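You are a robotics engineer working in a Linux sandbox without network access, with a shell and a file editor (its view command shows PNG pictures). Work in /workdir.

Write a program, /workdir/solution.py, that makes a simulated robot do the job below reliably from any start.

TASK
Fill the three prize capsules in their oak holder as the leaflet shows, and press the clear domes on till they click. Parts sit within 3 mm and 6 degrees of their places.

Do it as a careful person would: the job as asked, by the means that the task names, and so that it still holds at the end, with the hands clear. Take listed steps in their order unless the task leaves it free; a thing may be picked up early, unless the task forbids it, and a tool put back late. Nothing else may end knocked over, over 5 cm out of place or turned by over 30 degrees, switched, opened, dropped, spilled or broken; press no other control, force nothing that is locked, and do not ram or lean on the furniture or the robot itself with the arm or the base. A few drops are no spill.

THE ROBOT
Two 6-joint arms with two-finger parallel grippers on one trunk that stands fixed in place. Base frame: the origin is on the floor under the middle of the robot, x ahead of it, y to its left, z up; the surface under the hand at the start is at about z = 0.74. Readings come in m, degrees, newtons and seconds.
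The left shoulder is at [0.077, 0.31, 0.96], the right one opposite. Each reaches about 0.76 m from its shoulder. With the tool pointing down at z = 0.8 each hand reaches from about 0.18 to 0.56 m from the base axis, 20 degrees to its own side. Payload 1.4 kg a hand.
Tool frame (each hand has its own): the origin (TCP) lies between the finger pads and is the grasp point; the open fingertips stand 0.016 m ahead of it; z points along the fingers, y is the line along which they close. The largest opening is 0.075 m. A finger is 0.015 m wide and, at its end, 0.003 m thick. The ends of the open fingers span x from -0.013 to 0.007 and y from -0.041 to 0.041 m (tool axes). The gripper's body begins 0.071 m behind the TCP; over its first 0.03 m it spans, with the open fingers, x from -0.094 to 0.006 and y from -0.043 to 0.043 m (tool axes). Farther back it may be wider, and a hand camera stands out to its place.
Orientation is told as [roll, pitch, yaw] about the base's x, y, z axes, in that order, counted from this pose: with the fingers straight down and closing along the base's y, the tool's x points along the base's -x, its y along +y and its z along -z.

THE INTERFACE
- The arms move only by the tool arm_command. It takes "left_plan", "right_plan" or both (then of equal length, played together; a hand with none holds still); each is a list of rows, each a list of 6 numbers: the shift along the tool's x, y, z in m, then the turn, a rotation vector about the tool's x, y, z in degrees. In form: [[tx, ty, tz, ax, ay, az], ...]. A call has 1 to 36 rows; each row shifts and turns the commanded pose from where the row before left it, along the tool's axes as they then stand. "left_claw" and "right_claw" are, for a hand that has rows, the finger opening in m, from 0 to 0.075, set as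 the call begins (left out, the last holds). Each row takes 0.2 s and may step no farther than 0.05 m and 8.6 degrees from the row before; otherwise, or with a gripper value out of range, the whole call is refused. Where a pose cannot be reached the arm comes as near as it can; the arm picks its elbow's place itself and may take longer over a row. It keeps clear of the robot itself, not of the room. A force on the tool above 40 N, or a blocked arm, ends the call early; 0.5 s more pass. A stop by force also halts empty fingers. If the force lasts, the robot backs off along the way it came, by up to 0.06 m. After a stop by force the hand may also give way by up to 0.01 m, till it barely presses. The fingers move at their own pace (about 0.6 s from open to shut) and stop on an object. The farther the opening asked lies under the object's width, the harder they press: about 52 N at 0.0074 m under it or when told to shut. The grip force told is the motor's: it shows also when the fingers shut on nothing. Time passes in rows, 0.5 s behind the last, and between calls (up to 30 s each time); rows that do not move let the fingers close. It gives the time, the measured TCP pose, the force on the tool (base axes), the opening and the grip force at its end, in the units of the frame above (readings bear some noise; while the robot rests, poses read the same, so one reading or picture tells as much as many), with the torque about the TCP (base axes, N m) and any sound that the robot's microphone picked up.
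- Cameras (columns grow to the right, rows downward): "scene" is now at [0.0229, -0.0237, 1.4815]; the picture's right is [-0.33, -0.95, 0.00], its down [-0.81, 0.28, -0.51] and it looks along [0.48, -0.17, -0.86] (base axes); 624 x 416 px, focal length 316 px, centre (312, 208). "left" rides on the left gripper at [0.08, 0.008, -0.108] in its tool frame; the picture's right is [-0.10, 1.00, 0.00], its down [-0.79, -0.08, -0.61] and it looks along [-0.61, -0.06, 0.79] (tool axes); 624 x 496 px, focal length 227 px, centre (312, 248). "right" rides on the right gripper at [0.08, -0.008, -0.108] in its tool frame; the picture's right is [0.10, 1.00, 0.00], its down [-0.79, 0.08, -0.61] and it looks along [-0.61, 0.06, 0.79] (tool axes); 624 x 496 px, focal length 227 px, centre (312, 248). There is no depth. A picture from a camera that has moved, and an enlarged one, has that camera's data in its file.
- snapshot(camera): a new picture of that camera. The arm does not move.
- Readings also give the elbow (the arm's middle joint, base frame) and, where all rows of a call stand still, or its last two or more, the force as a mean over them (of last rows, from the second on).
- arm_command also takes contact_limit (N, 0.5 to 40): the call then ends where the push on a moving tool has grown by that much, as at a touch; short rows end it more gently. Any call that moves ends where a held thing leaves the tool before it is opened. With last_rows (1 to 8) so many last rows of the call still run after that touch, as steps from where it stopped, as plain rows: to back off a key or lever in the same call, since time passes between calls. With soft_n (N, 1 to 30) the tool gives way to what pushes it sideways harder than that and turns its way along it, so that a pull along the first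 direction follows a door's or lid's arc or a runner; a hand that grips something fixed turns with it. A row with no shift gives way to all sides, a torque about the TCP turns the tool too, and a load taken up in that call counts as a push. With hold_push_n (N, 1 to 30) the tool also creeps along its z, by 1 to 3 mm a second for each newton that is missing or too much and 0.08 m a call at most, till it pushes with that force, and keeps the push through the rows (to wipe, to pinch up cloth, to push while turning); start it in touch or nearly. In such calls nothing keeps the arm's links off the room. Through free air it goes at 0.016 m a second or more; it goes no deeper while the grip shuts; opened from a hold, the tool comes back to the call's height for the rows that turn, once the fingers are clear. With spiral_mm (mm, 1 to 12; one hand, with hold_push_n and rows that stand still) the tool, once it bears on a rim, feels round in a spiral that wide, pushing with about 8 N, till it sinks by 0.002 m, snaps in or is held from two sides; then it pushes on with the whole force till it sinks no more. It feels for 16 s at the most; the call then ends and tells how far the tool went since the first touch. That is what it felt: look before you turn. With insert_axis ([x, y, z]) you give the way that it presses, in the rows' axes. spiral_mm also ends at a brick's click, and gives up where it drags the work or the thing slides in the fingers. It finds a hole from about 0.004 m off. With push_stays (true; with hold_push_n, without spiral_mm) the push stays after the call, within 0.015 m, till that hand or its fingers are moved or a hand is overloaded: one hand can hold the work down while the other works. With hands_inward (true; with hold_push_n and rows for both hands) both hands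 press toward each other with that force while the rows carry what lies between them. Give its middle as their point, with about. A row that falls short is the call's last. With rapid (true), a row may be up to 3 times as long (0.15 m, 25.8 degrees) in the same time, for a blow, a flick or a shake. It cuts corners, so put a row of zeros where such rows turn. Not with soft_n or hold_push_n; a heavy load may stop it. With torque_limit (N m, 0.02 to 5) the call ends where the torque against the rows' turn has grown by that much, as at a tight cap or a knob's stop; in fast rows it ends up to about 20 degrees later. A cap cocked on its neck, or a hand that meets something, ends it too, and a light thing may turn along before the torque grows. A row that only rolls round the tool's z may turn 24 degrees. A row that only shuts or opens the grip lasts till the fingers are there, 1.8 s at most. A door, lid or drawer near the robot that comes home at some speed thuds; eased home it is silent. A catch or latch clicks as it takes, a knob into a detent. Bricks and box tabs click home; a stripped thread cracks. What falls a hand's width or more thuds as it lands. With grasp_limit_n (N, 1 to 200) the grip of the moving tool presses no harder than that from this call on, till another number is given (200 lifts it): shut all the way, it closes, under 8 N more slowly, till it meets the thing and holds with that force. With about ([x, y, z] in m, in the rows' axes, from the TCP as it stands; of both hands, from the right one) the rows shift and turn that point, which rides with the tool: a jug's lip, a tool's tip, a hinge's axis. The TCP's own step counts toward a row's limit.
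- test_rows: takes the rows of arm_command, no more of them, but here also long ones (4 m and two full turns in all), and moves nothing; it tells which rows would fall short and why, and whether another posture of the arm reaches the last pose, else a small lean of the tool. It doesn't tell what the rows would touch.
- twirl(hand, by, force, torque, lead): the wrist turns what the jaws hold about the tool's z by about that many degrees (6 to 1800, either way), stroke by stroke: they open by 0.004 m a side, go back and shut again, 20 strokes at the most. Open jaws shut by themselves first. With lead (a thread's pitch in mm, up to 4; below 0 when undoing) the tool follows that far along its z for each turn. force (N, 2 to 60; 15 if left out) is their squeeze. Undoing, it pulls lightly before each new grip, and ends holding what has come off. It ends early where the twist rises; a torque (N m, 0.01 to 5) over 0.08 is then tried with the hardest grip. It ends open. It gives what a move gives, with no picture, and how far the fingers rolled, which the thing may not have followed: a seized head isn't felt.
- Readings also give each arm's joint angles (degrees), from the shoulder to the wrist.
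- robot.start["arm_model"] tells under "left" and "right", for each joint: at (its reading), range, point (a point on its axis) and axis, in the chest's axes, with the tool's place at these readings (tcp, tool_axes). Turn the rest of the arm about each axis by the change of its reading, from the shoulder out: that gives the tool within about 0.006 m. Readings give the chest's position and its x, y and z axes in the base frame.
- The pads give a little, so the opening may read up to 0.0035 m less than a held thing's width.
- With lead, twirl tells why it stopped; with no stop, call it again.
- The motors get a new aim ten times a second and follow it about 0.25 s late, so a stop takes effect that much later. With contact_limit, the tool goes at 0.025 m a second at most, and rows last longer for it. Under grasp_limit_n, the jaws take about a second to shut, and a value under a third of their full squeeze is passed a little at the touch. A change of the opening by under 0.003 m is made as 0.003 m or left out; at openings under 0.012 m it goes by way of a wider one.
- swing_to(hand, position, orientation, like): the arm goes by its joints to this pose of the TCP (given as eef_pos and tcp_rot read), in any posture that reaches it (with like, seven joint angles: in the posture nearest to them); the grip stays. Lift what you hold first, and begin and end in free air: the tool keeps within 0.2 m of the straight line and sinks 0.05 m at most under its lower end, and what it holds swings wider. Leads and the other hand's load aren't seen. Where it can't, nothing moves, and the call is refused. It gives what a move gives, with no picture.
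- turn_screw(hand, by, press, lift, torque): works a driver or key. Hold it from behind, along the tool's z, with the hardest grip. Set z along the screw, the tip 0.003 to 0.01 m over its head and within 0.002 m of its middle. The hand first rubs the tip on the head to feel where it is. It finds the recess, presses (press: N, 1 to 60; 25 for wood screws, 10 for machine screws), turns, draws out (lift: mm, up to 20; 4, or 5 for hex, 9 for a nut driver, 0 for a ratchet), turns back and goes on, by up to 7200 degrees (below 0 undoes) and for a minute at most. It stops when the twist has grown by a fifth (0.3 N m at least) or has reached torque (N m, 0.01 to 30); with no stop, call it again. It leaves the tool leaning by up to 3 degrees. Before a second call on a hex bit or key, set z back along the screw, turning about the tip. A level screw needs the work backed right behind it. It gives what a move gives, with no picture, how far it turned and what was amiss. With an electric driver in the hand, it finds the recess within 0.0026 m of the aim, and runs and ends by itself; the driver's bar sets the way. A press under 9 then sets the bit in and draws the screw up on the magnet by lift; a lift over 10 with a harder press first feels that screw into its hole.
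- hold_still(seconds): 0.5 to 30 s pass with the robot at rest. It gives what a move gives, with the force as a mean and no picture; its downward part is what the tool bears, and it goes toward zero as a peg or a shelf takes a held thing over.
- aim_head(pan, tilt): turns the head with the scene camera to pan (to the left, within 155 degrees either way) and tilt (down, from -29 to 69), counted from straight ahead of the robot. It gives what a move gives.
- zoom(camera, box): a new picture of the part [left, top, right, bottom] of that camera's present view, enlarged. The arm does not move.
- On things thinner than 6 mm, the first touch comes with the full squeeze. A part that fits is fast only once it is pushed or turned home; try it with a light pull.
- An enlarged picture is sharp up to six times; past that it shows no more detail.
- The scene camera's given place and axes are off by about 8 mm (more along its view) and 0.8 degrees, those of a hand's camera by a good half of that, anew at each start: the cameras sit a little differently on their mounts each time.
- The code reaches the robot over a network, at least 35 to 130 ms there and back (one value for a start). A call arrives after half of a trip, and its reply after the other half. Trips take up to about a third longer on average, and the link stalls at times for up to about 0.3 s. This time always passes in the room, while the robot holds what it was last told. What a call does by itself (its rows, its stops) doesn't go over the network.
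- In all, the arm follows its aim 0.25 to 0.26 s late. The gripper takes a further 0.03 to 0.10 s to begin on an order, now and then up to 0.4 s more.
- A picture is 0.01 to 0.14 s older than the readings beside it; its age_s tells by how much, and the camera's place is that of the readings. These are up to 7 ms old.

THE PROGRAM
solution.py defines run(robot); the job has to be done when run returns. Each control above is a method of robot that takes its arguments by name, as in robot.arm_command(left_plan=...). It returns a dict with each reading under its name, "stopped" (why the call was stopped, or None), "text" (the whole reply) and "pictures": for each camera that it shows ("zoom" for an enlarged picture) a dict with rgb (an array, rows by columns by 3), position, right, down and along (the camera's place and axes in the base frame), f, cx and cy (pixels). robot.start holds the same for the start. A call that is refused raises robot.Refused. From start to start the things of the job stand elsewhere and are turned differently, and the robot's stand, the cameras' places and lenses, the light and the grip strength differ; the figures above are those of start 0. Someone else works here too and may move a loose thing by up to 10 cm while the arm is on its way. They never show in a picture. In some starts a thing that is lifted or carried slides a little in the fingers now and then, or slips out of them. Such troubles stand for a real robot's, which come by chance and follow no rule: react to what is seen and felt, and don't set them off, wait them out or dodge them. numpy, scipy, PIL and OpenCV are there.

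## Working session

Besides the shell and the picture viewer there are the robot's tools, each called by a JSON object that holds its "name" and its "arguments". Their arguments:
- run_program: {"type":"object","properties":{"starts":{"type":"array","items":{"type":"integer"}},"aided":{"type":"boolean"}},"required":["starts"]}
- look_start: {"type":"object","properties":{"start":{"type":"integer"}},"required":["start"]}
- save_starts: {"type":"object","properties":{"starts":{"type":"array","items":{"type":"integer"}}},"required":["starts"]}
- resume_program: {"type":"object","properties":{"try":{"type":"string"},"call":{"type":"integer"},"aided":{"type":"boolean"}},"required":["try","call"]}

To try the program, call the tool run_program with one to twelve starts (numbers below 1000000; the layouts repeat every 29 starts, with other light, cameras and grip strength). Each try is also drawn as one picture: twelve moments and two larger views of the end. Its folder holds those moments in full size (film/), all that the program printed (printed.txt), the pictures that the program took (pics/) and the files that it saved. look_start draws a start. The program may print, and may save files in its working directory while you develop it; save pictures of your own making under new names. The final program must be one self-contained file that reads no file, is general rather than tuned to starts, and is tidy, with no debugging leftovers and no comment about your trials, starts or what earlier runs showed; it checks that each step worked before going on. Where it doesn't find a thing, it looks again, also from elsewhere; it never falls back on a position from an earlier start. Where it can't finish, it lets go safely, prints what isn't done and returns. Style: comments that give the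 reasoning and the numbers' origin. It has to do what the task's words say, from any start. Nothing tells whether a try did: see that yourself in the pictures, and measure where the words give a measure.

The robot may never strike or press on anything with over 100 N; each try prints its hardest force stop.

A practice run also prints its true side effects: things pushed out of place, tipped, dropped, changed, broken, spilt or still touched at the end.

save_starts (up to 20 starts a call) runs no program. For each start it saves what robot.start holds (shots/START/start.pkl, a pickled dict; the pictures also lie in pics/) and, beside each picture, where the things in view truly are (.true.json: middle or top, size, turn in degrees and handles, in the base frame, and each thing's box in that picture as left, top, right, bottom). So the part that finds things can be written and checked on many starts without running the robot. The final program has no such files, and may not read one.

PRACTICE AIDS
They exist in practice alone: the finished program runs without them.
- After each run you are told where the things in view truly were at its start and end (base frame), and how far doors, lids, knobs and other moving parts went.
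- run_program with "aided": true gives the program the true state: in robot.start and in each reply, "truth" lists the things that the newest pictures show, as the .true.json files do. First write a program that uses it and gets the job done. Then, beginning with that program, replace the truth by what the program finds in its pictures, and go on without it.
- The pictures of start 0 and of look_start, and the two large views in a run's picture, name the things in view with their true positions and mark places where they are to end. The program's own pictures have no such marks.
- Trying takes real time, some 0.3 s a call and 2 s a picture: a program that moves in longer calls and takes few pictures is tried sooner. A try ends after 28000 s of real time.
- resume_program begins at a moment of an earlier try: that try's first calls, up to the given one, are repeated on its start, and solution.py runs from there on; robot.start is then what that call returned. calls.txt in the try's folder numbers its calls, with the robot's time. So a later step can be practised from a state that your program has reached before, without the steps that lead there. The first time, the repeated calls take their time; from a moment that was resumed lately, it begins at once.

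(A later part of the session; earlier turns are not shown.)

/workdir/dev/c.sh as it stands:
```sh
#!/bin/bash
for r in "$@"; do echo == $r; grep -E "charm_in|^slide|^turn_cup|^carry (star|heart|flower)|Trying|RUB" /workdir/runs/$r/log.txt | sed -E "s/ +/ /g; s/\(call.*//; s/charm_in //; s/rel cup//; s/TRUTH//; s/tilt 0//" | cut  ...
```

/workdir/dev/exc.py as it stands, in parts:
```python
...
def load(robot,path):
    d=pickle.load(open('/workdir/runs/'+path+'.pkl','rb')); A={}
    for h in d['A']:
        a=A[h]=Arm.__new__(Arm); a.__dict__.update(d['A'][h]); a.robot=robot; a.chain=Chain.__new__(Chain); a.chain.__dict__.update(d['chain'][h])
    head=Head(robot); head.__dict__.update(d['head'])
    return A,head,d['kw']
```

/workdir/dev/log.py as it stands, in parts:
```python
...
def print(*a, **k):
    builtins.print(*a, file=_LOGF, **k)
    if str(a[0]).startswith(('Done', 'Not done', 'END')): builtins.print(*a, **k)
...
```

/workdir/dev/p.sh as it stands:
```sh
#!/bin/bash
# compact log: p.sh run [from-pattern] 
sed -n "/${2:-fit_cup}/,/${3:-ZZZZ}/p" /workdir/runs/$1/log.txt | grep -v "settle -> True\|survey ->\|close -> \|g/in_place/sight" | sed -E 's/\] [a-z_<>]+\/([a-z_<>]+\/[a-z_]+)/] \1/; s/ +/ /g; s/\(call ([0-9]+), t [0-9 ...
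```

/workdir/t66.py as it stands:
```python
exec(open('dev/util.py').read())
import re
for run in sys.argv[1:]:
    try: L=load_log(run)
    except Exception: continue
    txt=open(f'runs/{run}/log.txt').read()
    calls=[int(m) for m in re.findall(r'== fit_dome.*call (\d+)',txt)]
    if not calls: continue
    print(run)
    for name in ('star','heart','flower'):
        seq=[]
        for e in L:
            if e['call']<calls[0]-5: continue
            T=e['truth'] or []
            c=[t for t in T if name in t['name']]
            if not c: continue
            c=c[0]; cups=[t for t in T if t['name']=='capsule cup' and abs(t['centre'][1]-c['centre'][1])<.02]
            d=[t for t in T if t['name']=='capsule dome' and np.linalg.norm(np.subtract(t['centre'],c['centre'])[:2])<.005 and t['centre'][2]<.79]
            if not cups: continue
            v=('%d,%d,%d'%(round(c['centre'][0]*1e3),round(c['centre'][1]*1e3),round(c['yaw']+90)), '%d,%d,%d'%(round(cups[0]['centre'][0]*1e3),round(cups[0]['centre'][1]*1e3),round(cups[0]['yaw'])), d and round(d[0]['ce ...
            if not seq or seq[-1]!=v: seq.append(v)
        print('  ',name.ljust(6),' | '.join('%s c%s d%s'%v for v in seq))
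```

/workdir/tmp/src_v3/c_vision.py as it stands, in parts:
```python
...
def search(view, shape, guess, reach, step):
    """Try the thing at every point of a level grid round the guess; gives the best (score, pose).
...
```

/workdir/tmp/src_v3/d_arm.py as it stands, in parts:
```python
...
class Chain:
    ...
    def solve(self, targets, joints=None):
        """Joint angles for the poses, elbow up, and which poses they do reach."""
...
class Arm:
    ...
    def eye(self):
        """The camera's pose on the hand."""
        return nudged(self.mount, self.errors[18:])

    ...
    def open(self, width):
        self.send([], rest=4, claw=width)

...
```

{"name": "run_program", "arguments": {"starts": [22,24,25,26,27,28], "aided": true}}

```text
start 22: the program ran to its end; ended at 1271 s after 674 calls; force stops 0; side effects: none; picture: runs/044_start22/film.png
truly, at the start (base frame, m): capsule cup middle [0.616, -0.007, 0.754], turned 144.0 degrees; puffy star charm middle [0.378, -0.113, 0.746], turned 82.0 degrees; capsule cup middle [0.585, 0.315, 0.754], turned 63.0 degrees; puffy heart charm middle [0.41, 0.068, 0.746], turned -58.0 degrees; capsule cup middle [0.448, 0.223, 0.754], turned 9.0 degrees; puffy flower charm middle [0.521, 0.111, 0.746], turned 1.0 degrees; capsule dome middle [0.547, -0.324, 0.754], turned -46.0 degrees; capsule dome middle [0.482, -0.158, 0.754], turned -6.0 degrees; capsule dome middle [0.606, -0.173, 0.754], turned -25.0 degrees; dispenser tube middle [0.505, 0.395, 0.781], turned -90.0 degrees; gumball bead middle [0.425, 0.445, 0.764], turned -90.0 degrees; puffy butterfly charm middle [0.551, -0.01, 0.746], turned -78.0 degrees; gumball bead middle [0.425, 0.495, 0.764], turned -90.0 degrees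; bead rest middle [0.425, 0.495, 0.747], turned -90.0 degrees; dispenser lid middle [0.505, 0.47, 0.746], turned -90.0 degrees; gumball bead middle [0.425, 0.545, 0.764], turned -90.0 degrees
truly, at the end (base frame, m): capsule cup middle [0.459, 0.095, 0.765], turned -153.0 degrees; puffy star charm middle [0.459, 0.095, 0.76], turned -90.0 degrees; capsule cup middle [0.46, 0.02, 0.765], turned 16.0 degrees; puffy heart charm middle [0.46, 0.02, 0.76], turned -93.0 degrees; capsule cup middle [0.459, -0.056, 0.765], turned -22.0 degrees; puffy flower charm middle [0.459, -0.054, 0.76], turned -91.0 degrees; capsule dome middle [0.459, 0.095, 0.787], turned 0.0 degrees; capsule dome middle [0.46, 0.02, 0.787], turned 13.0 degrees; capsule dome middle [0.459, -0.056, 0.787], turned 13.0 degrees; gumball bead middle [0.425, 0.545, 0.764], turned -90.0 degrees; gumball bead middle [0.425, 0.495, 0.764], turned -90.0 degrees; gumball bead middle [0.425, 0.445, 0.764], turned -90.0 degrees; bead rest middle [0.425, 0.495, 0.747], turned -90.0 degrees; dispenser tube middle [0.505, 0.395, 0.781], turned -90.0 degrees; catch cup middle [0.505, 0.545, 0.749], turned -90.0 degrees; dispenser lid middle [0.505, 0.47, 0.746], turned -90.0 degrees
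Done: three capsules are filled and clicked shut.
END calls 674 t 1271.3 cpu 104

start 24: the program ran to its end; ended at 1489 s after 863 calls; force stops 0; side effects: none; picture: runs/044_start24/film.png
truly, at the start (base frame, m): capsule cup middle [0.505, 0.352, 0.754], turned 139.0 degrees; puffy star charm middle [0.607, 0.18, 0.746], turned -168.0 degrees; capsule cup middle [0.387, 0.04, 0.754], turned 42.0 degrees; puffy heart charm middle [0.527, 0.033, 0.746], turned -132.0 degrees; capsule cup middle [0.316, 0.143, 0.754], turned -69.0 degrees; puffy flower charm middle [0.602, 0.223, 0.746], turned -179.0 degrees; capsule dome middle [0.421, -0.193, 0.754], turned -164.0 degrees; capsule dome middle [0.315, 0.008, 0.754], turned 176.0 degrees; capsule dome middle [0.501, -0.207, 0.754], turned -29.0 degrees; gumball bead middle [0.425, 0.545, 0.764], turned -90.0 degrees; gumball bead middle [0.425, 0.595, 0.764], turned -90.0 degrees; bead rest middle [0.425, 0.595, 0.747], turned -90.0 degrees; dispenser tube middle [0.505, 0.495, 0.781], turned -90.0 degrees; gumball bead middle [0.425, 0.645, 0.764], turned -90.0 degrees; puffy butterfly charm middle [0.551, 0.09, 0.746], turned -78.0 degrees; dispenser lid middle [0.505, 0.57, 0.746], turned -90.0 degrees
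truly, at the end (base frame, m): capsule cup middle [0.459, 0.195, 0.765], turned 152.0 degrees; puffy star charm middle [0.463, 0.197, 0.76], turned -89.0 degrees; capsule cup middle [0.46, 0.12, 0.765], turned 60.0 degrees; puffy heart charm middle [0.459, 0.121, 0.76], turned -92.0 degrees; capsule cup middle [0.459, 0.045, 0.765], turned -48.0 degrees; puffy flower charm middle [0.459, 0.046, 0.76], turned -92.0 degrees; capsule dome middle [0.459, 0.045, 0.787], turned -148.0 degrees; capsule dome middle [0.459, 0.195, 0.787], turned -148.0 degrees; capsule dome middle [0.46, 0.12, 0.787], turned 1.0 degrees; gumball bead middle [0.425, 0.545, 0.764], turned -90.0 degrees; gumball bead middle [0.425, 0.595, 0.764], turned -90.0 degrees; bead rest middle [0.425, 0.595, 0.747], turned -90.0 degrees; gumball bead middle [0.425, 0.645, 0.764], turned -90.0 degrees; dispenser tube middle [0.505, 0.495, 0.781], turned -90.0 degrees; dispenser lid middle [0.505, 0.57, 0.746], turned -90.0 degrees; catch cup middle [0.505, 0.645, 0.749], turned -90.0 degrees
Done: three capsules are filled and clicked shut.
END calls 863 t 1488.4 cpu 106

start 25: the program ran to its end; ended at 1126 s after 628 calls; force stops 0; side effects: none; picture: runs/044_start25/film.png
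truly, at the start (base frame, m): capsule cup middle [0.362, 0.215, 0.754], turned -111.0 degrees; puffy star charm middle [0.382, -0.144, 0.746], turned 42.0 degrees; capsule cup middle [0.573, 0.048, 0.754], turned 78.0 degrees; puffy heart charm middle [0.336, 0.073, 0.746], turned -67.0 degrees; capsule cup middle [0.576, -0.022, 0.754], turned -71.0 degrees; puffy flower charm middle [0.6, -0.15, 0.746], turned -90.0 degrees; capsule dome middle [0.593, -0.384, 0.754], turned 56.0 degrees; capsule dome middle [0.355, -0.343, 0.754], turned 156.0 degrees; capsule dome middle [0.575, -0.299, 0.754], turned -154.0 degrees; dispenser tube middle [0.505, 0.295, 0.781], turned -90.0 degrees; puffy butterfly charm middle [0.551, -0.11, 0.746], turned -78.0 degrees; gumball bead middle [0.425, 0.345, 0.764], turned -90.0 degrees; gumball bead middle [0.425, 0.395, 0.764], turned -90.0 degrees; bead rest middle [0.425, 0.395, 0.747], turned -90.0 degrees; dispenser lid middle [0.505, 0.37, 0.746], turned -90.0 degrees; gumball bead middle [0.425, 0.445, 0.764], turned -90.0 degrees
truly, at the end (base frame, m): capsule cup middle [0.46, -0.005, 0.765], turned -161.0 degrees; puffy star charm middle [0.461, -0.006, 0.76], turned -90.0 degrees; capsule cup middle [0.46, -0.08, 0.765], turned 63.0 degrees; puffy heart charm middle [0.461, -0.079, 0.76], turned -90.0 degrees; capsule cup middle [0.46, -0.155, 0.765], turned 42.0 degrees; puffy flower charm middle [0.459, -0.153, 0.76], turned -90.0 degrees; capsule dome middle [0.46, -0.08, 0.787], turned 94.0 degrees; capsule dome middle [0.46, -0.155, 0.787], turned -180.0 degrees; capsule dome middle [0.46, -0.005, 0.787], turned -118.0 degrees; gumball bead middle [0.425, 0.445, 0.764], turned -90.0 degrees; gumball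 bead middle [0.425, 0.395, 0.764], turned -90.0 degrees; bead rest middle [0.425, 0.395, 0.747], turned -90.0 degrees; gumball bead middle [0.425, 0.345, 0.764], turned -90.0 degrees; catch cup middle [0.505, 0.445, 0.749], turned -90.0 degrees; dispenser lid middle [0.505, 0.37, 0.746], turned -90.0 degrees; dispenser tube middle [0.505, 0.295, 0.781], turned -90.0 degrees
Done: three capsules are filled and clicked shut.
END calls 628 t 1125.7 cpu 93

start 26: the program ran to its end; ended at 1503 s after 781 calls; force stops 0; side effects: none; picture: runs/044_start26/film.png
truly, at the start (base frame, m): capsule cup middle [0.57, 0.242, 0.754], turned 72.0 degrees; puffy star charm middle [0.652, 0.075, 0.746], turned 63.0 degrees; capsule cup middle [0.37, 0.153, 0.754], turned -79.0 degrees; puffy heart charm middle [0.621, -0.225, 0.746], turned -75.0 degrees; capsule cup middle [0.422, 0.26, 0.754], turned 54.0 degrees; puffy flower charm middle [0.551, 0.16, 0.746], turned 122.0 degrees; capsule dome middle [0.462, -0.143, 0.754], turned -119.0 degrees; capsule dome middle [0.399, -0.334, 0.754], turned 51.0 degrees; capsule dome middle [0.586, -0.073, 0.754], turned -180.0 degrees; dispenser tube middle [0.555, 0.395, 0.781], turned -90.0 degrees; gumball bead middle [0.475, 0.445, 0.764], turned -90.0 degrees; gumball bead middle [0.475, 0.495, 0.764], turned -90.0 degrees; puffy butterfly charm middle [0.601, -0.01, 0.746], turned -78.0 degrees; bead rest middle [0.475, 0.495, 0.747], turned -90.0 degrees; dispenser lid middle [0.555, 0.47, 0.746], turned -90.0 degrees; gumball bead middle [0.475, 0.545, 0.764], turned -90.0 degrees
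truly, at the end (base frame, m): capsule cup middle [0.51, 0.095, 0.765], turned -19.0 degrees; puffy star charm middle [0.511, 0.094, 0.76], turned -90.0 degrees; capsule cup middle [0.51, 0.019, 0.765], turned -101.0 degrees; puffy heart charm middle [0.51, 0.019, 0.76], turned -90.0 degrees; capsule cup middle [0.51, -0.054, 0.765], turned 113.0 degrees; puffy flower charm middle [0.51, -0.053, 0.76], turned -91.0 degrees; capsule dome middle [0.51, 0.019, 0.787], turned -115.0 degrees; capsule dome middle [0.51, -0.054, 0.787], turned 82.0 degrees; capsule dome middle [0.51, 0.095, 0.787], turned -155.0 degrees; gumball bead middle [0.475, 0.545, 0.764], turned -90.0 degrees; gumball bead middle [0.475, 0.495, 0.764], turned -90.0 degrees; gumball bead middle [0.475, 0.445, 0.764], turned -90.0 degrees; bead rest middle [0.475, 0.495, 0.747], turned -90.0 degrees; dispenser tube middle [0.555, 0.395, 0.781], turned -90.0 degrees; catch cup middle [0.555, 0.545, 0.749], turned -90.0 degrees; dispenser lid middle [0.555, 0.47, 0.746], turned -90.0 degrees
Done: three capsules are filled and clicked shut.
END calls 781 t 1503.1 cpu 130

start 27: the program ran to its end; ended at 1766 s after 983 calls; force stops 0; side effects: none; picture: runs/044_start27/film.png
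truly, at the start (base frame, m): capsule cup middle [0.335, 0.21, 0.754], turned -143.0 degrees; puffy star charm middle [0.576, -0.055, 0.746], turned 34.0 degrees; capsule cup middle [0.427, 0.149, 0.754], turned 23.0 degrees; puffy heart charm middle [0.594, 0.01, 0.746], turned 149.0 degrees; capsule cup middle [0.629, -0.115, 0.754], turned -97.0 degrees; puffy flower charm middle [0.517, 0.023, 0.746], turned -105.0 degrees; capsule dome middle [0.532, -0.257, 0.754], turned -168.0 degrees; capsule dome middle [0.366, -0.13, 0.754], turned -125.0 degrees; capsule dome middle [0.388, -0.216, 0.754], turned 82.0 degrees; gumball bead middle [0.425, 0.445, 0.764], turned -90.0 degrees; gumball bead middle [0.425, 0.395, 0.764], turned -90.0 degrees; gumball bead middle [0.425, 0.345, 0.764], turned -90.0 degrees; bead rest middle [0.425, 0.395, 0.747], turned -90.0 degrees; catch cup middle [0.505, 0.445, 0.749], turned -90.0 degrees; dispenser lid middle [0.505, 0.37, 0.746], turned -90.0 degrees; dispenser tube middle [0.505, 0.295, 0.781], turned -90.0 degrees
truly, at the end (base frame, m): capsule cup middle [0.46, -0.005, 0.765], turned 123.0 degrees; puffy star charm middle [0.459, -0.004, 0.76], turned -91.0 degrees; capsule cup middle [0.46, -0.08, 0.765], turned 43.0 degrees; puffy heart charm middle [0.46, -0.079, 0.76], turned -89.0 degrees; capsule cup middle [0.459, -0.155, 0.765], turned -88.0 degrees; puffy flower charm middle [0.46, -0.153, 0.76], turned -89.0 degrees; capsule dome middle [0.46, -0.005, 0.787], turned -140.0 degrees; capsule dome middle [0.46, -0.08, 0.787], turned -127.0 degrees; capsule dome middle [0.459, -0.155, 0.787], turned 90.0 degrees; gumball bead middle [0.425, 0.445, 0.764], turned -90.0 degrees; gumball bead middle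 [0.425, 0.395, 0.764], turned -90.0 degrees; bead rest middle [0.425, 0.395, 0.747], turned -90.0 degrees; gumball bead middle [0.425, 0.345, 0.764], turned -90.0 degrees; catch cup middle [0.505, 0.445, 0.749], turned -90.0 degrees; dispenser lid middle [0.505, 0.37, 0.746], turned -90.0 degrees; dispenser tube middle [0.505, 0.295, 0.781], turned -90.0 degrees
Done: three capsules are filled and clicked shut.
END calls 983 t 1766.2 cpu 126

start 28: the program ran to its end; ended at 2092 s after 1213 calls; force stops 0; side effects: none; picture: runs/044_start28/film.png
truly, at the start (base frame, m): capsule cup middle [0.359, 0.246, 0.754], turned -19.0 degrees; puffy star charm middle [0.42, 0.209, 0.746], turned 81.0 degrees; capsule cup middle [0.374, 0.128, 0.754], turned 146.0 degrees; puffy heart charm middle [0.459, 0.265, 0.746], turned 122.0 degrees; capsule cup middle [0.566, 0.398, 0.754], turned 96.0 degrees; puffy flower charm middle [0.507, 0.355, 0.746], turned 84.0 degrees; capsule dome middle [0.416, -0.145, 0.754], turned -15.0 degrees; capsule dome middle [0.548, 0.111, 0.754], turned 30.0 degrees; capsule dome middle [0.514, -0.116, 0.754], turned -111.0 degrees; gumball bead middle [0.425, 0.495, 0.764], turned -90.0 degrees; gumball bead middle [0.425, 0.545, 0.764], turned -90.0 degrees; bead rest middle [0.425, 0.545, 0.747], turned -90.0 degrees; gumball bead middle [0.425, 0.595, 0.764], turned -90.0 degrees; dispenser tube middle [0.505, 0.445, 0.781], turned -90.0 degrees; dispenser lid middle [0.505, 0.52, 0.746], turned -90.0 degrees; catch cup middle [0.505, 0.595, 0.749], turned -90.0 degrees
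truly, at the end (base frame, m): capsule cup middle [0.46, 0.144, 0.765], turned 51.0 degrees; puffy star charm middle [0.462, 0.144, 0.76], turned -90.0 degrees; capsule cup middle [0.459, 0.07, 0.765], turned 105.0 degrees; puffy heart charm middle [0.46, 0.069, 0.76], turned -90.0 degrees; capsule cup middle [0.46, -0.004, 0.765], turned 59.0 degrees; puffy flower charm middle [0.461, -0.003, 0.76], turned -89.0 degrees; capsule dome middle [0.46, -0.004, 0.787], turned -1.0 degrees; capsule dome middle [0.46, 0.144, 0.787], turned 28.0 degrees; capsule dome middle [0.459, 0.07, 0.787], turned -93.0 degrees; gumball bead middle [0.425, 0.545, 0.764], turned -90.0 degrees; gumball bead middle [0.425, 0.495, 0.764], turned -90.0 degrees; gumball bead middle [0.425, 0.595, 0.764], turned -90.0 degrees; bead rest middle [0.425, 0.545, 0.747], turned -90.0 degrees; dispenser tube middle [0.505, 0.445, 0.781], turned -90.0 degrees; dispenser lid middle [0.505, 0.52, 0.746], turned -90.0 degrees; catch cup middle [0.505, 0.595, 0.749], turned -90.0 degrees
Done: three capsules are filled and clicked shut.
END calls 1213 t 2092.1 cpu 162
```

```bash
cd /workdir && export OMP_NUM_THREADS=1; python3 t66.py $(ls runs | grep -E "^044"); for r in runs/044*; do echo $r; grep -E "Trying|!!|EXC|set_down|settle -> False" $r/log.txt | grep -v snap | cut -c1-150; done; dev/c.sh 044_start28 | cut -c1-100
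```

```text
044_start22
   star   461,95,0 c460,96,-153 d- | 461,95,0 c460,96,-153 d788 | 459,95,0 c459,95,-153 d787
   heart  461,20,-2 c461,20,17 d- | 461,21,-2 c460,20,17 d788 | 460,20,-3 c460,20,16 d787
   flower 460,-53,0 c459,-55,-21 d- | 460,-53,0 c459,-55,-21 d788
044_start24
   star   462,195,0 c461,195,151 d- | 463,197,0 c460,195,151 d788 | 463,197,1 c459,195,152 d787
   heart  461,120,-1 c461,119,61 d- | 461,121,-1 c461,119,60 d788 | 459,121,-2 c460,120,60 d787
   flower 460,46,-2 c459,45,-48 d- | 460,46,-2 c459,45,-48 d788
044_start25
   star   461,-5,0 c459,-5,-161 d- | 461,-5,0 c459,-5,-161 d788 | 461,-6,0 c460,-5,-161 d787
   heart  461,-80,0 c460,-80,63 d- | 461,-80,0 c460,-80,63 d788 | 461,-79,0 c460,-80,63 d787
   flower 459,-153,0 c460,-155,43 d- | 459,-153,0 c460,-155,43 d788
044_start26
   star   512,94,0 c511,94,-20 d- | 512,94,0 c510,94,-20 d788 | 511,94,0 c510,95,-19 d787
   heart  509,20,1 c509,20,-101 d- | 509,20,1 c509,20,-101 d788 | 510,19,0 c510,19,-101 d787
   flower 509,-54,-2 c509,-55,113 d- | 509,-54,-2 c509,-55,113 d788
044_start27
   star   459,-4,0 c459,-5,124 d- | 459,-4,-1 c459,-5,124 d788 | 459,-4,-1 c460,-5,123 d787
   heart  461,-79,1 c461,-80,43 d- | 461,-79,1 c461,-80,43 d788 | 460,-79,1 c460,-80,43 d787
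   flower 460,-153,0 c461,-155,-89 d- | 461,-153,1 c460,-155,-88 d788
044_start28
   star   463,144,0 c461,145,51 d- | 463,145,0 c461,145,51 d788 | 462,144,0 c460,144,51 d787
   heart  461,69,0 c460,69,105 d- | 460,69,0 c460,69,105 d788 | 460,69,0 c459,70,105 d787
   flower 461,-4,0 c460,-4,59 d- | 461,-3,1 c460,-4,59 d788
runs/044_start22
   settle -> False n 4 miss [-0.9  0.6 -6.5 -0.4 -0.3  0. ] F [-0.7, 1.5, 1.5]
runs/044_start24
   !! call 98 arm_command stopped in row 10 (left hand): the held thing left the tool; the commanded pose is now the measured one ['stopped in row 10 
Trying again: the left arm was stopped: stopped in row 10 (left hand): the held thing left the tool; the commanded pose is now the measured one
runs/044_start25
   settle -> False n 4 miss [-0.3  0.8 -6.4 -0.2 -0.  -0.1] F [-2.0, 1.3, 0.3]
runs/044_start26
runs/044_start27
runs/044_start28
== 044_start28
carry star at [416.9 205.3 740. ] put_charm left cost 3.6 lean 20 goal [455.7 141.1] yaw -78 
 [59] hand:  [ 0. -1.4] yaw -80.0  [0.459, 0.142, 0.76] yaw -80  cup [0.459, 0.145, 0.765] y
slide [-0. 1.4] pink cup 
 [63] hand:  [ 0.9 -1. ] yaw -80.0  [0.46, 0.142, 0.76] yaw -80  cup [0.459, 0.145, 0.765] y
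slide [-1.5 1.8] pink cup 
 [67] hand:  [-1.2 -0.5] yaw -80.0  [0.458, 0.143, 0.76] yaw -80  cup [0.459, 0.145, 0.765] y
slide [1.4 1.5] pink cup 
 [71] hand:  [-1. 1.8] yaw -80.0  [0.458, 0.145, 0.76] yaw -80  cup [0.459, 0.145, 0.765] y
slide [ 1.9 -2. ] pink cup 
 [75] hand:  [2. 0.4] yaw -80.0  [0.461, 0.144, 0.76] yaw -80  cup [0.459, 0.145, 0.765] y
slide [-2.4 -0.9] pink cup 
 [79] hand:  [ 0.2 -1.6] yaw -80.0  [0.459, 0.142, 0.76] yaw -80  cup [0.459, 0.145, 0.765] y
slide [-0.7 2.3] pink cup 
 [83] hand:  [-2.1 0.3] yaw -80.0  [0.457, 0.144, 0.76] yaw -80  cup [0.459, 0.145, 0.765] y
slide [3. 0.1] pink cup 
 [87] hand:  [ 1.5 -1.2] yaw -80.0  [0.46, 0.142, 0.76] yaw -80  cup [0.459, 0.145, 0.765] y
slide [-1.7 2.5] pink cup 
 [91] hand:  [-1.8 0.3] yaw -80.0  [0.457, 0.144, 0.76] yaw -80  cup [0.459, 0.145, 0.765] y
slide [2.9 0.8] pink cup 
 [95] hand:  [ 2.6 -1.1] yaw -81.0  [0.462, 0.142, 0.76] yaw -81  cup [0.459, 0.145, 0.765] y
slide [-3.3 2.9] pink cup 
 [99] hand:  [-0.6 0.1] yaw -80.0  [0.459, 0.143, 0.76] yaw -81  cup [0.46, 0.144, 0.765] ya
turn_cup 80.0 
 [103] hand:  [-1.3 -0.9] yaw -6.0  [0.46, 0.144, 0.76] yaw -6  cup [0.461, 0.145, 0.765] y
slide [1.5 3.4] pink cup 
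 [107] hand:  [0.5 1.6] yaw -6.0  [0.462, 0.146, 0.76] yaw -6  cup [0.461, 0.145, 0.765] y
slide [-0.6 -0.3] pink cup 
 [111] hand:  [-0.7 1.6] yaw -6.0  [0.461, 0.146, 0.76] yaw -6  cup [0.461, 0.145, 0.765] y
slide [ 1.1 -1.5] pink cup 
 [116] hand:  [0.8 1.3] yaw -6.0  [0.462, 0.146, 0.76] yaw -6  cup [0.461, 0.145, 0.765] y
slide [-0.8 -1.3] pink cup 
 [120] hand:  [ 1.4 -0. ] yaw -6.0  [0.463, 0.145, 0.76] yaw -6  cup [0.461, 0.145, 0.765] y
slide [-2.3 0. ] pink cup 
 [124] hand:  [-0.9 1. ] yaw -6.0  [0.461, 0.146, 0.76] yaw -6  cup [0.461, 0.145, 0.765] y
slide [ 0.5 -1.8] pink cup 
 [128] hand:  [ 2.3 -0.2] yaw -6.0  [0.464, 0.145, 0.76] yaw -6  cup [0.461, 0.145, 0.765] y
slide [-4.2 -0.5] pink cup 
 [132] hand:  [-1.2 -1.1] yaw -6.0  [0.461, 0.144, 0.76] yaw -6  cup [0.461, 0.145, 0.765] y
slide [0.1 1.2] pink cup 
 [136] hand:  [ 0.8 -0.9] yaw -6.0  [0.463, 0.144, 0.76] yaw -6  cup [0.461, 0.145, 0.765] y
slide [-2.4 1.7] pink cup 
 [140] hand:  [-3.3 0.6] yaw -6.0  [0.459, 0.145, 0.76] yaw -6  cup [0.461, 0.145, 0.765] y
slide [ 3.9 -0.2] pink cup 
 [144] hand:  [ 0.9 -0.6] yaw -6.0  [0.463, 0.144, 0.76] yaw -7  cup [0.461, 0.145, 0.765] y
turn_cup 6.0 
 [148] hand:  [ 1.1 -0.3] yaw 0.0  [0.463, 0.144, 0.76] yaw 0  cup [0.461, 0.145, 0.765] y
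 [150] head:  [ 1.2 -0.6] yaw -0.0  [0.463, 0.144, 0.76] yaw 0  cup [0.461, 0.145, 0.765] y
carry heart at [454.6 262.2 740. ] put_charm left cost 3.1 lean 20 goal [455.8 66.1] yaw 39 
 [161] hand:  [-1.2 -2.9] yaw 42.0  [0.458, 0.067, 0.76] yaw 42  cup [0.459, 0.07, 0.765] ya
slide [1.2 2.9] green cup 
 [165] hand:  [ 1.2 -1.7] yaw 42.0  [0.461, 0.067, 0.76] yaw 41  cup [0.46, 0.069, 0.765] ya
slide [-2.1 2.8] green cup 
 [169] hand:  [-2.2 0.1] yaw 42.0  [0.458, 0.069, 0.76] yaw 41  cup [0.46, 0.069, 0.765] ya
slide [2.9 0.9] green cup 
 [173] hand:  [-0.6 1.2] yaw 42.0  [0.459, 0.071, 0.76] yaw 41  cup [0.46, 0.069, 0.765] ya
slide [ 1.7 -1. ] green cup 
 [177] hand:  [-0.4 1. ] yaw 42.0  [0.46, 0.07, 0.76] yaw 41  cup [0.46, 0.069, 0.765] ya
slide [ 1.8 -1.6] green cup 
 [181] hand:  [ 1.5 -0.3] yaw 42.0  [0.462, 0.069, 0.76] yaw 42  cup [0.461, 0.069, 0.765] y
slide [-1.2 -0. ] green cup 
 [185] hand:  [ 0.6 -0.3] yaw 43.0  [0.461, 0.069, 0.76] yaw 43  cup [0.461, 0.069, 0.765] y
turn_cup -43.0 
 [189] hand:  [ 0.6 -0.3] yaw 0.0  [0.461, 0.069, 0.76] yaw 0  cup [0.46, 0.069, 0.765] ya
 [191] head:  [ 0.6 -0.3] yaw 0.0  [0.461, 0.069, 0.76] yaw 0  cup [0.46, 0.069, 0.765] ya
carry flower at [502. 352.5 740. ] put_charm left cost 2.0 lean 20 goal [456. -8.9] yaw 10 
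 [202] hand:  [-0.2 -1.8] yaw 9.0  [0.46, -0.006, 0.76] yaw 9  cup [0.46, -0.005, 0.765] y
slide [0.2 1.8] blue cup 
 [206] hand:  [-0.8 0.6] yaw 9.0  [0.459, -0.003, 0.76] yaw 9  cup [0.46, -0.005, 0.765] y
slide [ 1.3 -1. ] blue cup 
 [210] hand:  [ 1.9 -1.1] yaw 9.0  [0.462, -0.005, 0.76] yaw 9  cup [0.46, -0.005, 0.765] y
slide [-2.7 1.4] blue cup 
 [214] hand:  [-0.8 0.9] yaw 9.0  [0.46, -0.003, 0.76] yaw 9  cup [0.461, -0.005, 0.765] 
slide [ 0.5 -1.2] blue cup 
 [218] hand:  [-1.2 1.9] yaw 9.0  [0.459, -0.002, 0.76] yaw 9  cup [0.461, -0.005, 0.765] 
slide [ 1.9 -3.6] blue cup 
 [222] hand:  [ 2.5 -1.4] yaw 9.0  [0.463, -0.006, 0.76] yaw 9  cup [0.461, -0.006, 0.765] 
slide [-3.7 0.7] blue cup 
 [226] hand:  [-0. 0.4] yaw 9.0  [0.461, -0.004, 0.76] yaw 9  cup [0.461, -0.006, 0.765] 
turn_cup -9.0 
 [230] hand:  [ 0.5 -0.2] yaw 0.0  [0.461, -0.004, 0.76] yaw 0  cup [0.46, -0.004, 0.765] y
 [232] head:  [ 0.8 -0.2] yaw 0.0  [0.461, -0.004, 0.76] yaw 0  cup [0.46, -0.004, 0.765] y
```

```bash
cd /workdir && cat > t75.py <<'E'
import re,sys,glob,numpy as np,pickle
np.set_printoptions(linewidth=200,suppress=True,precision=2)
G=[]
for f in sorted(glob.glob('runs/04[2-9]*/log.txt')+glob.glob('runs/05*/log.txt')):
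    run=f.split('/')[1]
    if len(sys.argv)>1 and not run.startswith(tuple(sys.argv[1:])): continue
    last=None;cmd=None;D={}
    for l in open(f):
        m=re.search(r'charm_in (\w+): rel cup \[\s*(\S+)\s+(\S+?)\s*\]',l)
        if m:
            p=np.array([float(m[2]),float(m[3])])
            if cmd is not None and m[1]=='hand': D.setdefault(cup,[]).append((cmd,p-last,p))
            cmd=None; last=p
        m=re.match(r'slide \[\s*(\S+)\s+(\S+?)\s*\] (\w+) cup',l)
        if m: cmd=np.array([float(m[1]),float(m[2])]); cup=m[3]
        if l.startswith(('Trying','turn_cup','carry')): cmd=None
    for cup,v in D.items():
        c=np.array([x[0] for x in v]);a=np.array([x[1] for x in v]);u=c/np.linalg.norm(c,axis=1)[:,None];e=a-c
        G.append((run,cup,c,a))
        print(run,cup.ljust(5),len(v),'along',(e*u).sum(1).round(1),'mean vec',e.mean(0))
pickle.dump(G,open('tmp/slides.pkl','wb'))
E
python3 t75.py | sed -E 's/ +/ /g'; dev/p.sh 044_start24 "fit_dome" | head -32
```

```text
042_start11 pink 5 along [-1.1 -0.7 0.7 0.1 -0.2] mean vec [0.8 0.4]
042_start11 blue 1 along [-0.4] mean vec [-0.1 1.1]
042_start12 pink 1 along [-0.8] mean vec [ 0.3 -0.9]
042_start12 green 4 along [-0.7 -1.1 1. -0.7] mean vec [ 0.1 -0.35]
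042_start12 blue 2 along [ 1. -0.5] mean vec [-0.7 -0.8]
042_start13 green 1 along [0.8] mean vec [ 0.6 -0.6]
042_start13 blue 1 along [-0.8] mean vec [ 0.2 -0.9]
042_start14 green 2 along [ 1. -0.6] mean vec [-0. 1.25]
042_start7 pink 2 along [-1.4 -2.3] mean vec [-1.5 1.2]
042_start7 blue 1 along [0.3] mean vec [-0.3 -0.4]
043_start15 green 1 along [0.7] mean vec [-0.9 -0.6]
043_start15 blue 1 along [0.4] mean vec [-0.3 -0.4]
043_start16 pink 2 along [ 0.9 -1.2] mean vec [-1.4 -0.3]
043_start16 green 2 along [-1.6 -1.9] mean vec [-1.6 0.7]
043_start16 blue 4 along [ 0.4 1.1 -2.6 -3.4] mean vec [-0.85 -1.07]
043_start18 pink 4 along [-1. -2.5 0.4 1. ] mean vec [-0.9 0.97]
043_start18 blue 4 along [1.1 0.9 0.8 0.2] mean vec [0.78 0.55]
043_start20 pink 2 along [ 0.8 -0.3] mean vec [-0.45 -0.9 ]
043_start20 green 1 along [-0.9] mean vec [0.2 1. ]
043_start21 pink 5 along [-3.6 -1.4 1.1 0.2 -0.8] mean vec [-1.14 0.32]
043_start21 green 2 along [-2.7 -2.1] mean vec [-1.6 -1.8]
043_start21 blue 1 along [0.7] mean vec [-0.6 -0.5]
043_start6 pink 2 along [ 1.3 -0.4] mean vec [-0.9 0.5]
043_start6 green 1 along [-0.6] mean vec [ 0.3 -0.7]
043_start6 blue 5 along [-1.2 0.9 -2.6 -3.9 -2.6] mean vec [-1.88 -0.7 ]
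044_start22 green 6 along [-1.6 -1.3 -1.4 -0.2 0.2 -0.2] mean vec [0.67 0.85]
044_start22 blue 1 along [0.3] mean vec [0.2 0.4]
044_start24 pink 6 along [ 0.6 -1. -0.9 1.6 1. -0.6] mean vec [ 0.33 -0.58]
044_start24 green 3 along [-0.9 -1.3 -1.3] mean vec [-0.33 -1.53]
044_start24 blue 7 along [ 0.2 -0.7 -0.6 -0.7 -1.1 -0.4 -0.7] mean vec [-0.59 -0.5 ]
044_start25 green 1 along [-0.1] mean vec [0.5 0.3]
044_start25 blue 3 along [-1.3 -0. -0. ] mean vec [-0.7 -0.03]
044_start26 pink 2 along [-0.2 -0.8] mean vec [ 0.85 -0.4 ]
044_start26 green 2 along [-2.4 -2.6] mean vec [-2.6 1.35]
044_start26 blue 5 along [-0.2 0.4 -0.1 -0.2 -0.8] mean vec [0.3 0.44]
044_start27 pink 12 along [ 0.3 0.2 0.7 -1.2 -0.6 1.2 -0.3 0.2 -1.1 -0.2 1.2 -1.6] mean vec [-0.22 0.1 ]
044_start27 green 1 along [-0.1] mean vec [0.3 0.8]
044_start27 blue 9 along [ 0.3 0.7 0.8 1.4 1.6 -0.4 0.3 -0.7 -0.6] mean vec [0.6 0.99]
044_start28 pink 20 along [-1. -0.6 -0.2 0.3 -0.2 0.1 0.5 0.1 0.9 -1.2 -0.7 0.4 -0.7 -0.7 0. 0.1 -0.6 -0.8 1.3 0.4] mean vec [ 0.26 -0.47]
044_start28 green 6 along [-1.1 -0. -1.2 -1.7 -0.1 -0.3] mean vec [-0.42 -0.23]
044_start28 blue 6 along [ 0.5 1.5 0.3 -2.4 0.6 -1. ] mean vec [0.45 0.68]
achieve == fit_dome #684
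 covered -> False TRUTH [0.315, 0.008, 0.754] yaw 266 tilt 0
carry dome at [321. 19. 740.] put_dome left cost 0.5 lean 20 goal [469.4 206.4] yaw 34 #687
 [160] hover/sight dome sup 0.64 vis 1.00 off [ 0.2 1.8 -0. 0. 0.3 -0. ] at [321.2 20.8 740. ] yaw -0.0
 [161] held/in_hand dome sup 0.70 vis 0.84 off [ 0.9 0.2 1.8 0.6 -0.3 0. ] at [0.9 0.2 1.8] yaw 47.1
 [162] held/in_hand dome sup 0.69 vis 0.84 off [1. 0.1 1.8 0.6 9.7 0. ] at [1. 0.1 1.8] yaw 47.1
 [163] held/in_hand dome sup 0.77 vis 0.85 off [ 0.7 0.2 1.9 0.6 -10.6 0. ] at [0.7 0.2 1.9] yaw 47.2
 [164] put_dome/see_holder holder sup 0.91 vis 0.57 off [ 0.6 1. -0.3 0. -0. 0.2] at [469.5 132.4 739.7] yaw -0.2
 [165] line_up/in_hand dome sup 0.86 vis 0.88 off [ 1.5 -0. -4. -0.3 2.1 0. ] at [ 1.5 -0. -4. ] yaw 47.1
 [166] line_up/in_hand dome sup 0.85 vis 0.88 off [ 1.5 -0.1 -4. -0.3 12.1 0. ] at [ 1.5 -0.1 -4. ] yaw 47.2
 [167] line_up/in_hand dome sup 0.46 vis 0.89 off [ 1.3 -0.1 -6. 0.2 -2. 0. ] at [ 1.3 -0.1 -6. ] yaw 47.4
 [168] see_cup/sight pink cup sup 0.88 vis 1.00 off [ 1. 1.4 0.2 0.3 0. -0. ] at [470.4 207.8 751.2] yaw -0.4
 line_up -> goal moved [1. 1.4 0.2]
 covered -> True TRUTH [0.46, 0.195, 0.788] yaw -58 tilt 0
 [169] hover/see_holder holder sup 1.00 vis 0.54 off [-0.2 -1. -0.7 -0.1 -0.1 -0.2] at [468.6 130.4 739.3] yaw -0.6
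 !! call 735 arm_command None ['heard: snap']
 press -> True n 6 clicks 1
 covered -> True TRUTH [0.459, 0.195, 0.787] yaw -58 tilt 0
achieve == fit_dome #741
 covered -> False TRUTH [0.459, 0.195, 0.787] yaw -58 tilt 0
carry dome at [ 507. -193. 740.] put_dome right cost 1.4 lean 28 goal [468.9 131.4] yaw 33 #744
 [170] hover/sight dome sup 0.60 vis 1.00 off [-0.6 -1.2 -1.3 0.1 0. -0. ] at [ 506.4 -194.2 738.7] yaw -0.0
 [171] held/in_hand dome sup 0.66 vis 0.86 off [ 0.1 0.2 1.5 0.2 -0.4 -0. ] at [0.1 0.2 1.5] yaw -13.4
 [172] held/in_hand dome sup 0.65 vis 0.86 off [ 0.3 0.2 1.4 0.3 9.6 -0. ] at [0.3 0.2 1.4] yaw -13.5
 [173] held/in_hand dome sup 0.67 vis 0.86 off [ 0.2 0.2 1.5 0.3 -10.4 -0. ] at [0.2 0.2 1.5] yaw -13.4
 [174] put_dome/see_holder holder sup 0.94 vis 0.38 off [-0.8 2. -0.2 -0.1 -0.1 0. ] at [468.1 133.4 739.8] yaw -0.4
 [175] line_up/in_hand dome sup 0.71 vis 0.86 off [-0.7 0.1 1.9 0.5 -0.3 -0. ] at [-0.7 0.1 1.9] yaw -13.4
 [176] line_up/in_hand dome sup 0.45 vis 0.95 off [-10.3 -0.4 5. 0.1 4.3 -0. ] at [-10.3 -0.4 5. ] yaw -13.5
 [177] line_up/in_hand dome sup 0.71 vis 0.86 off [ -0.6 0.1 1.9 0.6 -10.3 -0. ] at [-0.6 0.1 1.9] yaw -13.4
 [178] see_cup/sight green cup sup 0.84 vis 1.00 off [ 0.1 -0.2 0.8 -0.3 0.3 0. ] at [469. 131.2 751.8] yaw -0.4
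 line_up -> goal moved [ 0.1 -0.2 0.8]
 covered -> True TRUTH [0.461, 0.119, 0.788] yaw 91 tilt 0
```

```bash
cd /workdir && cat > t76.py <<'E'
import pickle,numpy as np
np.set_printoptions(linewidth=200,suppress=True,precision=2)
G=pickle.load(open('tmp/slides.pkl','rb'))
def score(pred):
    E=[]
    for run,cup,c,a in G:
        e=a-c
        for k in range(1,len(c)): E.append(e[k]-pred(c[:k],e[:k],c[k]))
    E=np.array(E); r=np.linalg.norm(E,axis=1); return 'rms %.2f  P(<.9) %.2f n %d'%(np.sqrt((E**2).mean()),(r<.9).mean(),len(r))
def ema(g):
    def f(c,e,n):
        b=np.zeros(2)
        for x in e: b+=g*(x-b)
        return b
    return f
print('none',score(lambda c,e,n:0))
for g in (.3,.5,.7): print('ema',g,score(ema(g)))
for k in (.5,1,2): print('mean',k,score(lambda c,e,n:e.sum(0)/(len(e)+k)))
def ridge(kb,ks,s0):
    def f(c,e,n):
        A=lambda c:np.c_[np.eye(2),c/np.linalg.norm(c)]
        M=np.vstack([A(x) for x in c]); y=np.concatenate([x-s0*cc/np.linalg.norm(cc) for x,cc in zip(e,c)])
        return A(n)@(np.linalg.solve(M.T@M+np.diag([kb,kb,ks]),M.T@y)+[0,0,s0])
    return f
for ks in (1,3,100):
  for s0 in (0,-.3): print('ridge',ks,s0,score(ridge(1,ks,s0)))
first=np.array([(a-c)[0] for _,_,c,a in G]); print('first',np.sqrt((first**2).mean()),first.mean(0))
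for run,cup,c,a in G:
    if len(c)>8:
        print(run,cup); o=np.argsort(np.arctan2(c[:,1],c[:,0]))
        for k in o: print('   %2d'%k,c[k],a[k],(a-c)[k])
E
python3 t76.py | sed -E 's/ +/ /g'
```

```text
none rms 1.19 P(<.9) 0.19 n 106
ema 0.3 rms 1.16 P(<.9) 0.28 n 106
ema 0.5 rms 1.19 P(<.9) 0.25 n 106
ema 0.7 rms 1.27 P(<.9) 0.25 n 106
mean 0.5 rms 1.20 P(<.9) 0.25 n 106
mean 1 rms 1.17 P(<.9) 0.25 n 106
mean 2 rms 1.15 P(<.9) 0.26 n 106
ridge 1 0 rms 1.18 P(<.9) 0.24 n 106
ridge 1 -0.3 rms 1.19 P(<.9) 0.24 n 106
ridge 3 0 rms 1.17 P(<.9) 0.25 n 106
ridge 3 -0.3 rms 1.17 P(<.9) 0.25 n 106
ridge 100 0 rms 1.17 P(<.9) 0.25 n 106
ridge 100 -0.3 rms 1.17 P(<.9) 0.25 n 106
first 1.1322328468615435 [-0.26 -0. ]
044_start27 pink
 5 [-2.4 -1.5] [-3.3 -2.4] [-0.9 -0.9]
 10 [-4. -2.6] [-5. -3.3] [-1. -0.7]
 8 [-0.9 -2.3] [-1.5 -0.9] [-0.6 1.4]
 2 [-0.4 -1.1] [-2.1 -1.2] [-1.7 -0.1]
 4 [ 1.2 -2.1] [ 2.1 -0.9] [0.9 1.2]
 9 [ 1.5 -2. ] [3.8 0. ] [2.3 2. ]
 0 [ 2.5 -1.2] [ 1.9 -3.2] [-0.6 -2. ]
 3 [ 2.8 -0.1] [1.6 1. ] [-1.2 1.1]
 11 [2.6 2.4] [1.4 1.3] [-1.2 -1.1]
 6 [1.7 2.3] [2.4 1.4] [ 0.7 -0.9]
 1 [1. 3.3] [1.1 3.5] [0.1 0.2]
 7 [-1.5 1.4] [-0.9 2.4] [0.6 1. ]
044_start27 blue
 3 [-3.1 -2. ] [-4.9 -1.8] [-1.8 0.2]
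 7 [-3.6 -2.5] [-3.6 -1.2] [0. 1.3]
 5 [-3.3 -3.1] [-4. -1.7] [-0.7 1.4]
 1 [-2.1 -2.1] [-1.6 -3.6] [ 0.5 -1.5]
 8 [ 0.9 -0.9] [1.5 0.5] [0.6 1.4]
 6 [ 1.9 -1.5] [3.9 0.6] [2. 2.1]
 0 [ 0.7 -0.5] [1.9 0.7] [1.2 1.2]
 4 [ 4.2 -0.1] [5.8 1.8] [1.6 1.9]
 2 [-0.1 3.2] [1.9 4.1] [2. 0.9]
044_start28 pink
 16 [-4.2 -0.5] [-3.5 -0.9] [ 0.7 -0.4]
 4 [-2.4 -0.9] [-1.8 -2. ] [ 0.6 -1.1]
 11 [-0.6 -0.3] [-1.2 0. ] [-0.6 0.3]
 13 [-0.8 -1.3] [ 0.6 -1.3] [1.4 0. ]
 15 [ 0.5 -1.8] [ 3.2 -1.2] [2.7 0.6]
 12 [ 1.1 -1.5] [ 1.5 -0.3] [0.4 1.2]
 3 [ 1.9 -2. ] [ 3. -1.4] [1.1 0.6]
 19 [ 3.9 -0.2] [ 4.2 -1.2] [ 0.3 -1. ]
 6 [3. 0.1] [ 3.6 -1.5] [ 0.6 -1.6]
 8 [2.9 0.8] [ 4.4 -1.4] [ 1.5 -2.2]
 2 [1.4 1.5] [0.2 2.3] [-1.2 0.8]
 10 [1.5 3.4] [1.8 2.5] [ 0.3 -0.9]
 17 [0.1 1.2] [2. 0.2] [ 1.9 -1. ]
 0 [-0. 1.4] [0.9 0.4] [ 0.9 -1. ]
 5 [-0.7 2.3] [-2.3 1.9] [-1.6 -0.4]
 7 [-1.7 2.5] [-3.3 1.5] [-1.6 -1. ]
 1 [-1.5 1.8] [-2.1 0.5] [-0.6 -1.3]
 9 [-3.3 2.9] [-3.2 1.2] [ 0.1 -1.7]
 18 [-2.4 1.7] [-4.1 1.5] [-1.7 -0.2]
 14 [-2.3 0. ] [-2.3 1. ] [0. 1.]
```

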